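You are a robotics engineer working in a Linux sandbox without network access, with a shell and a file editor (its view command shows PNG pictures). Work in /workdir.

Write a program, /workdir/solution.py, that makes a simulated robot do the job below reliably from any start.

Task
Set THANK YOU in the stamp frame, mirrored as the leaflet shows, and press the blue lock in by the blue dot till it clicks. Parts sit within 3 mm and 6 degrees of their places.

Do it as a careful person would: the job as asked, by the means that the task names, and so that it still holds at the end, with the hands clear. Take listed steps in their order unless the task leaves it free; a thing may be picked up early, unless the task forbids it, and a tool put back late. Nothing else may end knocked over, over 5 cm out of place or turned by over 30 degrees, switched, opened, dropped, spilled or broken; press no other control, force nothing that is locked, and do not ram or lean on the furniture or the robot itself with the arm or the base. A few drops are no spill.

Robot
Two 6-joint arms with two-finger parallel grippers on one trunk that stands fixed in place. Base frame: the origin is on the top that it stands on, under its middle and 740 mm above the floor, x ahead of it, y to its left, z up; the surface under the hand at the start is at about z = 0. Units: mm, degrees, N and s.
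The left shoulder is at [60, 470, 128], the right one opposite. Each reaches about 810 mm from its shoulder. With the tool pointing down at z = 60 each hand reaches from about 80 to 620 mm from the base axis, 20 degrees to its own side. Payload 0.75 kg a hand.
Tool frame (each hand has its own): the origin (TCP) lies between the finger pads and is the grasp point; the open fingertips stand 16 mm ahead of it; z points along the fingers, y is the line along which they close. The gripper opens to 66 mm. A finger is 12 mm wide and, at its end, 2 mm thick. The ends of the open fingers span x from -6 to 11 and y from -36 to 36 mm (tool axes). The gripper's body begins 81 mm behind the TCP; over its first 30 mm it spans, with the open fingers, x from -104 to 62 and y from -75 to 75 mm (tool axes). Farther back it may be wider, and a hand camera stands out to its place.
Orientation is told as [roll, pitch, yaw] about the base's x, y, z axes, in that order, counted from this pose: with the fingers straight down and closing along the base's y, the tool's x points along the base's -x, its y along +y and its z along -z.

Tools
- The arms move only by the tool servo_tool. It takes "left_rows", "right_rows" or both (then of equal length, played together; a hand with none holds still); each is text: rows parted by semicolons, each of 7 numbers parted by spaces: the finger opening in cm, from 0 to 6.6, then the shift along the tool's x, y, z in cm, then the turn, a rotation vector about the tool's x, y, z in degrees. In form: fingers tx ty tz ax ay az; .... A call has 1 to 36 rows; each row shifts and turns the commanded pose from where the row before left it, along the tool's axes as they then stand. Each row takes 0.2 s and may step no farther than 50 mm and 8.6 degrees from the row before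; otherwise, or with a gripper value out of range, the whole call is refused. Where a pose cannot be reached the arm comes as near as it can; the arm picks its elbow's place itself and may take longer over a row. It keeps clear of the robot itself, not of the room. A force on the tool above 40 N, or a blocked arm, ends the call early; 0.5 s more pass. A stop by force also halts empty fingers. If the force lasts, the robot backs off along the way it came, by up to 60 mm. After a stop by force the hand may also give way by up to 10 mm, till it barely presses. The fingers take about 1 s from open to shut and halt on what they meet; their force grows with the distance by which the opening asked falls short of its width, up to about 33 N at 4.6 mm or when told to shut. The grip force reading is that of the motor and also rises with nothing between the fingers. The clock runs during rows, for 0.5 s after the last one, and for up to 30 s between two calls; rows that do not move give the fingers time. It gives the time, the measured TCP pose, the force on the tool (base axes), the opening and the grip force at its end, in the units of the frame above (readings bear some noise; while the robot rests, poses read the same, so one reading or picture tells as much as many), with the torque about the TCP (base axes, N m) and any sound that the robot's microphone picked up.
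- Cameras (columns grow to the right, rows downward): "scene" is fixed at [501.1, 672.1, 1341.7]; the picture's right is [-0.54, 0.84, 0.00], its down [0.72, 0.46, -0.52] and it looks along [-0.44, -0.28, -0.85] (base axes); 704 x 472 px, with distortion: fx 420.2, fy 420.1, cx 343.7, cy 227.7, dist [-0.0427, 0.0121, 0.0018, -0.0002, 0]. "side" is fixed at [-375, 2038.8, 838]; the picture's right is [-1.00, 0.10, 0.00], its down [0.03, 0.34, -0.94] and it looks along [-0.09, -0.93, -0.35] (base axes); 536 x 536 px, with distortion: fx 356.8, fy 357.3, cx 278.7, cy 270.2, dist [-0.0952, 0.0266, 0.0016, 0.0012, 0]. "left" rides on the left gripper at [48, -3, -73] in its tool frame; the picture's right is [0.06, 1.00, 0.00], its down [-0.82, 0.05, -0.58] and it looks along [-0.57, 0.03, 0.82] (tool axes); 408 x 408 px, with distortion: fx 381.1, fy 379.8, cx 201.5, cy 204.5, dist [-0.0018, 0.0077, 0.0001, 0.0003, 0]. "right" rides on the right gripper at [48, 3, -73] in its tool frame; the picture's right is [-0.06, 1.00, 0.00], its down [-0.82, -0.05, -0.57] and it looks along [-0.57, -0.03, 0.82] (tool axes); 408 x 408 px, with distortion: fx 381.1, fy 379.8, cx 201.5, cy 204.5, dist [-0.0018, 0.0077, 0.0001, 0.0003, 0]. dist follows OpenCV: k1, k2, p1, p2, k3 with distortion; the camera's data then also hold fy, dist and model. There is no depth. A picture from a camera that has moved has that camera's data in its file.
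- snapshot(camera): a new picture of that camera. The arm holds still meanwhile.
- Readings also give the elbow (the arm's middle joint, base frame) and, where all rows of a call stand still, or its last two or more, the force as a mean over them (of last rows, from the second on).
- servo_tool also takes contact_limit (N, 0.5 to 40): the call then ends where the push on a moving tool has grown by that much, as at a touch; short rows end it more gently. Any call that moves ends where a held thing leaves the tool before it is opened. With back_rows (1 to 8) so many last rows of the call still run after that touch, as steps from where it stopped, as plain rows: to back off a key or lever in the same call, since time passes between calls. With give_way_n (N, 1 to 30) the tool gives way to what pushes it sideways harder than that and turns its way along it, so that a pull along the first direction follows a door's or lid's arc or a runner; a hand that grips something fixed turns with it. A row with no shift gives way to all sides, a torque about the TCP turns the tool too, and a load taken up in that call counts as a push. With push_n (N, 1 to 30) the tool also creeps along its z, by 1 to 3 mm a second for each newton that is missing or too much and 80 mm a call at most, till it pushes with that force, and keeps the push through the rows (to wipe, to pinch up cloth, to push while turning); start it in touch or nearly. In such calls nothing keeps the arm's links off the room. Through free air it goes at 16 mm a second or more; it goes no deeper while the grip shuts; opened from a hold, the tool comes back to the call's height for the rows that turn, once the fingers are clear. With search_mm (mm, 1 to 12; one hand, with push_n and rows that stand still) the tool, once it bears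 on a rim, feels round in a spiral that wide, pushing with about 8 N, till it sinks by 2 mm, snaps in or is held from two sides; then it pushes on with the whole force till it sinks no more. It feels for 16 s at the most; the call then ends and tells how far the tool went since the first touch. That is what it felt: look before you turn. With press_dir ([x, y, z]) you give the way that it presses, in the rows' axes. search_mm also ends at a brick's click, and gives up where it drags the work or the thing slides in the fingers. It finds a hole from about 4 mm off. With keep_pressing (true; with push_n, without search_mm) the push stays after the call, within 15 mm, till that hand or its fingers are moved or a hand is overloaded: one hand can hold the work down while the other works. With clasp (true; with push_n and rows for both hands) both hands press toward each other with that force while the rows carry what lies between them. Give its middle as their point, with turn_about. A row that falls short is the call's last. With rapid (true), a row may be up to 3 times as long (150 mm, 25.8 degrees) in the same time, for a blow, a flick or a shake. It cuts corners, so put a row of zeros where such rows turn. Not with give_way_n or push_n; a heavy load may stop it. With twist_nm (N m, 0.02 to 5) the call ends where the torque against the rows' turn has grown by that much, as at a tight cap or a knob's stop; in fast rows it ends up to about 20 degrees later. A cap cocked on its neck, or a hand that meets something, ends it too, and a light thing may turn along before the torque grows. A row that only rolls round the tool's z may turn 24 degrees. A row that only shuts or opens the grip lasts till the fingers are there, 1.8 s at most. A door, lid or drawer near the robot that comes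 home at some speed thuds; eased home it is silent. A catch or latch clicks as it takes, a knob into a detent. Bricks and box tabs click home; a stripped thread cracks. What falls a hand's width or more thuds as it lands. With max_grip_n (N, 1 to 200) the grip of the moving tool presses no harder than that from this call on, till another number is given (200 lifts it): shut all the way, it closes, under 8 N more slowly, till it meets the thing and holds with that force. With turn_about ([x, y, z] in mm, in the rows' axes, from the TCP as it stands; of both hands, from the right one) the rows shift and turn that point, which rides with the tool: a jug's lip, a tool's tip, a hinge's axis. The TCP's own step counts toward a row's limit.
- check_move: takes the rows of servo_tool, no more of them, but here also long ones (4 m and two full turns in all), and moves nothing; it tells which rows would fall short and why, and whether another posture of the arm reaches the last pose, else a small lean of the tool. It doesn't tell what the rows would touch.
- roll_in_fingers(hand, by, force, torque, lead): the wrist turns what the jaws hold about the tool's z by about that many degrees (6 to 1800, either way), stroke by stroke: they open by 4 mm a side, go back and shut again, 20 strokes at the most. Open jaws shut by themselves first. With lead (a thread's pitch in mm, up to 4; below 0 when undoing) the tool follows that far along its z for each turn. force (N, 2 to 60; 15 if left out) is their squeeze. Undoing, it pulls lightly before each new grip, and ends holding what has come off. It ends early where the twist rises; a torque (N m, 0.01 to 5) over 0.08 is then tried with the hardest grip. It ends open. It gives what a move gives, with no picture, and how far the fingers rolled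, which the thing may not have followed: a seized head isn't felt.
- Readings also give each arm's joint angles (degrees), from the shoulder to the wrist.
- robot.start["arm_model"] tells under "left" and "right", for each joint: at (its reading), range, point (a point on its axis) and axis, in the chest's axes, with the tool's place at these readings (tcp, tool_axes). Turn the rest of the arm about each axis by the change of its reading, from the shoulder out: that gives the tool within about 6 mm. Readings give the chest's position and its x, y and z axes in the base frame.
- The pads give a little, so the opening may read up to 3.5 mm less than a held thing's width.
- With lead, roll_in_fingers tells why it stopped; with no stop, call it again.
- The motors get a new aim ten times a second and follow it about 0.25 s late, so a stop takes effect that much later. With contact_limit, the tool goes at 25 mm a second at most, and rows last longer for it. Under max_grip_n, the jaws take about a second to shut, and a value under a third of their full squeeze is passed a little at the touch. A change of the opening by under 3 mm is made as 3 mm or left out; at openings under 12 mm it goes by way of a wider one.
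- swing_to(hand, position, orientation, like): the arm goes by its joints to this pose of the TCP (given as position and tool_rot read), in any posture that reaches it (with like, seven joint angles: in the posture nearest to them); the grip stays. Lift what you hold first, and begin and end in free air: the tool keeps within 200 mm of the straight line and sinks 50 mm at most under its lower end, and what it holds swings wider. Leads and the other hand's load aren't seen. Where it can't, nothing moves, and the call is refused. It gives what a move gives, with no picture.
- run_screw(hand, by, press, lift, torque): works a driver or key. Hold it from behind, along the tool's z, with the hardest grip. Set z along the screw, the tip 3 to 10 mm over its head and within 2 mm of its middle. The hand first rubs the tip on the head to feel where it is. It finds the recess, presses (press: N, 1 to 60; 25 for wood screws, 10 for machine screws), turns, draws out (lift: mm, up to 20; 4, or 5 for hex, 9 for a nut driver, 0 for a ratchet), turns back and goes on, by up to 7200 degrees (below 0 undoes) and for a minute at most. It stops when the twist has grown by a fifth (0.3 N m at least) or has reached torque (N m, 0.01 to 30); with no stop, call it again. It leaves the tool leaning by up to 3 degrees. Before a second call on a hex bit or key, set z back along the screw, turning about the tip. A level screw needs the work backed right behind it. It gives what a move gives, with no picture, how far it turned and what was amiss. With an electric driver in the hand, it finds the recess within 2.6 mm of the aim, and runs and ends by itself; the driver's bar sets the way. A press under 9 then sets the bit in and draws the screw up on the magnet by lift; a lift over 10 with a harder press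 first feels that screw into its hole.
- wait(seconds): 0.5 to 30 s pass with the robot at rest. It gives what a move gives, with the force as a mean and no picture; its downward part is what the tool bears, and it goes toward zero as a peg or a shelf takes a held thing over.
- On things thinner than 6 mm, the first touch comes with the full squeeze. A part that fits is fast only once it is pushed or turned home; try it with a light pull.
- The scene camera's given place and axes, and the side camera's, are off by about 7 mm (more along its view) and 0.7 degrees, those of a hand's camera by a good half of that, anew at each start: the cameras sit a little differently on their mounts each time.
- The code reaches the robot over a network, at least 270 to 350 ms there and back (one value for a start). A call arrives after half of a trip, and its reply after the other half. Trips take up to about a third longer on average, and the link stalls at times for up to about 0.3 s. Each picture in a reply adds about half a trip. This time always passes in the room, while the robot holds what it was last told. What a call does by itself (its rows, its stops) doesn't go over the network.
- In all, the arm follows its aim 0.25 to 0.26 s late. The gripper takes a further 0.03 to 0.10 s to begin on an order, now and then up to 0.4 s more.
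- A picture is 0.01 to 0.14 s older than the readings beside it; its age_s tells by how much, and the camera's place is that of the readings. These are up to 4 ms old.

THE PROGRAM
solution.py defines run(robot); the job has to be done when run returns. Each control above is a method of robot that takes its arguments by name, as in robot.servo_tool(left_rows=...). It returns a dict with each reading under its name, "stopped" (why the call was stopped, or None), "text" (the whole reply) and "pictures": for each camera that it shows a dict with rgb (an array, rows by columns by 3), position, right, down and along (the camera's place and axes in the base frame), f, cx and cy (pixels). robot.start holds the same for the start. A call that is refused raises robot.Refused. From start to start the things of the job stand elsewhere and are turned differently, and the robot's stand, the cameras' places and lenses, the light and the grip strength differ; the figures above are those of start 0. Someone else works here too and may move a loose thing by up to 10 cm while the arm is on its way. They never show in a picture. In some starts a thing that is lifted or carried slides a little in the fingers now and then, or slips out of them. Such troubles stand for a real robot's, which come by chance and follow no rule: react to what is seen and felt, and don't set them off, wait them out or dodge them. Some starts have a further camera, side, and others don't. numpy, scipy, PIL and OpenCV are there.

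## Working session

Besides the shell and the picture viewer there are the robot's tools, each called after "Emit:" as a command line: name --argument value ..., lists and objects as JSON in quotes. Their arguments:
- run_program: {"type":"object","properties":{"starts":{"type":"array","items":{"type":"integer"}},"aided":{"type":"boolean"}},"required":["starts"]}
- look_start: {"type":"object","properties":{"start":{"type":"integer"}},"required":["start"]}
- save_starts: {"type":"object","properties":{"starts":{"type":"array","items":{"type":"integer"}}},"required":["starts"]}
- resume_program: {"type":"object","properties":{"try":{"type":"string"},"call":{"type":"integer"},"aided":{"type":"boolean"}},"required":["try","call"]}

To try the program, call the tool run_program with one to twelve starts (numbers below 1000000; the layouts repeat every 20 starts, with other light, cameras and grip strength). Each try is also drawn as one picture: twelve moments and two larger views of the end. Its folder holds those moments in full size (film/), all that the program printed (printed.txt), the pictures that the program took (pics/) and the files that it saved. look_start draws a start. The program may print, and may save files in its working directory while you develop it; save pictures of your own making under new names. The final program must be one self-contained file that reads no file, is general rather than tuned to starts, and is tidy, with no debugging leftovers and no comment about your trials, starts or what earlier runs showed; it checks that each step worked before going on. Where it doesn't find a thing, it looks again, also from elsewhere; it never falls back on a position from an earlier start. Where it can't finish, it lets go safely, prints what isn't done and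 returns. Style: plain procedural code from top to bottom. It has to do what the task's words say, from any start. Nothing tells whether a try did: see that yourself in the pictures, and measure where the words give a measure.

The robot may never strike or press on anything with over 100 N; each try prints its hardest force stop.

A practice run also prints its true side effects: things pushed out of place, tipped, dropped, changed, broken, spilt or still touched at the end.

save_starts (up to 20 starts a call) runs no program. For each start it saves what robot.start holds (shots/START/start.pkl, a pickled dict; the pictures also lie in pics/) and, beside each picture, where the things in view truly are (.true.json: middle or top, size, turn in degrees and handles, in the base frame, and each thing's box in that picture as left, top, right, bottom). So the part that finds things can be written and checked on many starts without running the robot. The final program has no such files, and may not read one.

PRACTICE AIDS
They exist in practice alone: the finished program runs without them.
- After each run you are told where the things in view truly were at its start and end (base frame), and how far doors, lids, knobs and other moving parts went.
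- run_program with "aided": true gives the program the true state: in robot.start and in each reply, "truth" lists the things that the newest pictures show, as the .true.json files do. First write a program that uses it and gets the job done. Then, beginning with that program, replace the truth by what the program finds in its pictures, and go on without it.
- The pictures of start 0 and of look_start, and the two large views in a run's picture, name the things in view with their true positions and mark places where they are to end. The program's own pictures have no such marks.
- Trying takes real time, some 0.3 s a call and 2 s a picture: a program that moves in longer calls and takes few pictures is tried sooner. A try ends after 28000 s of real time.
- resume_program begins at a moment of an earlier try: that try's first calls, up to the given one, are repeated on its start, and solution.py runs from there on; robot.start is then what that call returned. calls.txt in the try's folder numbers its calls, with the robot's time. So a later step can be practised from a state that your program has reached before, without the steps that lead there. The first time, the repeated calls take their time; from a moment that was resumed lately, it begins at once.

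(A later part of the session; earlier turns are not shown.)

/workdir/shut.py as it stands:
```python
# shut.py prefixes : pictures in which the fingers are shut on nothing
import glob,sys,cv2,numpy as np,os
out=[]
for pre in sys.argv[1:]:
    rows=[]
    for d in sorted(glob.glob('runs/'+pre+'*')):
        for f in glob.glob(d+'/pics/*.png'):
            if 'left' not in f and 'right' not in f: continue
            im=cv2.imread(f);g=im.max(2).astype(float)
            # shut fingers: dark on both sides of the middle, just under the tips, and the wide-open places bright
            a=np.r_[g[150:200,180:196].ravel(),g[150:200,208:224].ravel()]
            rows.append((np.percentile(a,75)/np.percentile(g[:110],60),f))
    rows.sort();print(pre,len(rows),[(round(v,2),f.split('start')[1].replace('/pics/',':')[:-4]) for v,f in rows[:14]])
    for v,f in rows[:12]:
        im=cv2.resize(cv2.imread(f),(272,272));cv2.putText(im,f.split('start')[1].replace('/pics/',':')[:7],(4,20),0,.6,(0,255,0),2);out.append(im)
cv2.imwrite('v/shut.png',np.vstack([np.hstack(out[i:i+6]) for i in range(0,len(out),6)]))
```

View /workdir/v/shut.png

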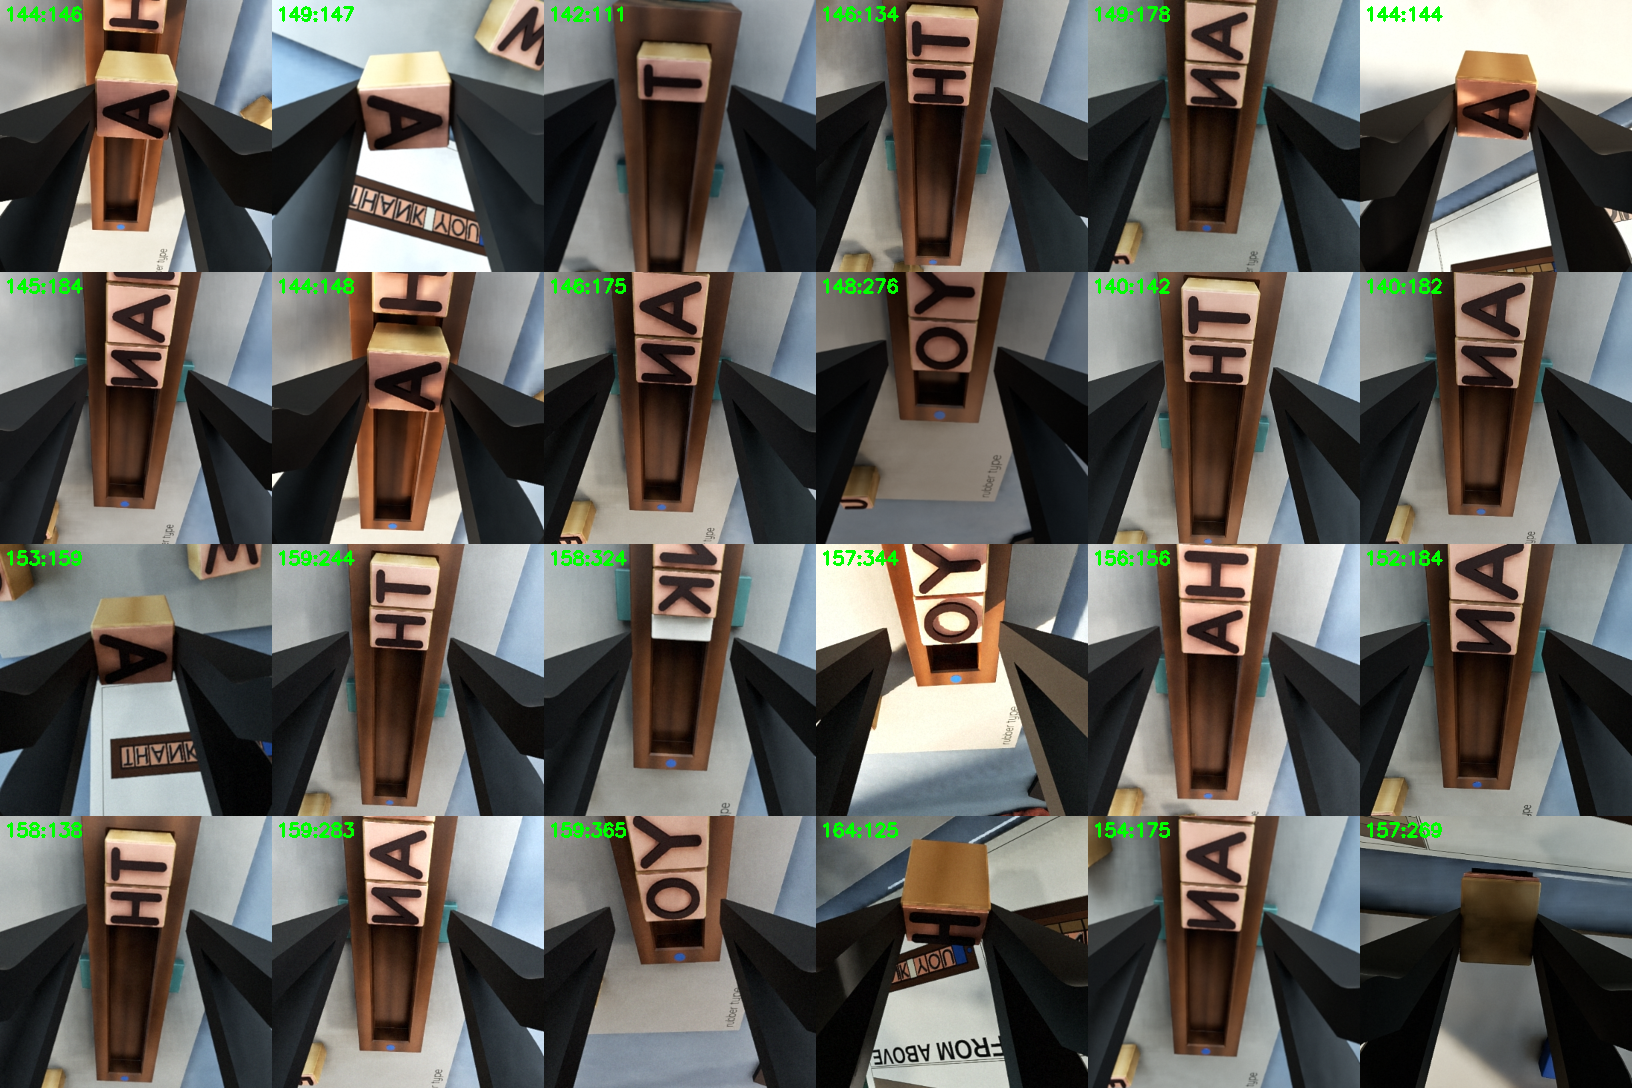

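```bash
cd /workdir && python shut.py 020_ | cut -c1-700
```

```text
020_ 1559 [(np.float64(0.09), '125:110_left'), (np.float64(0.1), '125:199_left'), (np.float64(0.11), '135:105_left'), (np.float64(0.12), '120:355_left'), (np.float64(0.12), '124:420_left'), (np.float64(0.13), '121:146_left'), (np.float64(0.13), '120:190_left'), (np.float64(0.13), '120:150_left'), (np.float64(0.13), '129:308_left'), (np.float64(0.13), '121:212_left'), (np.float64(0.15), '121:153_left'), (np.float64(0.16), '133:307_left'), (np.float64(0.16), '120:163_left'), (np.float64(0.17), '128:235_left')]
```

View /workdir/v/shut.png

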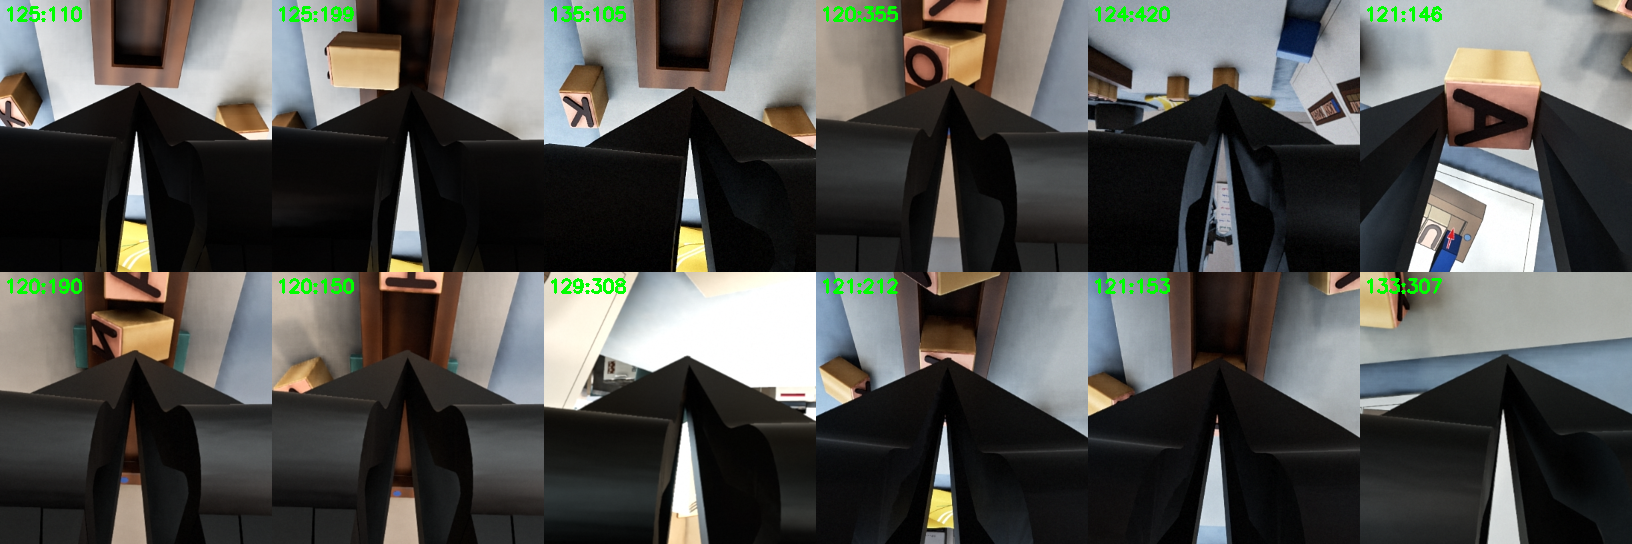

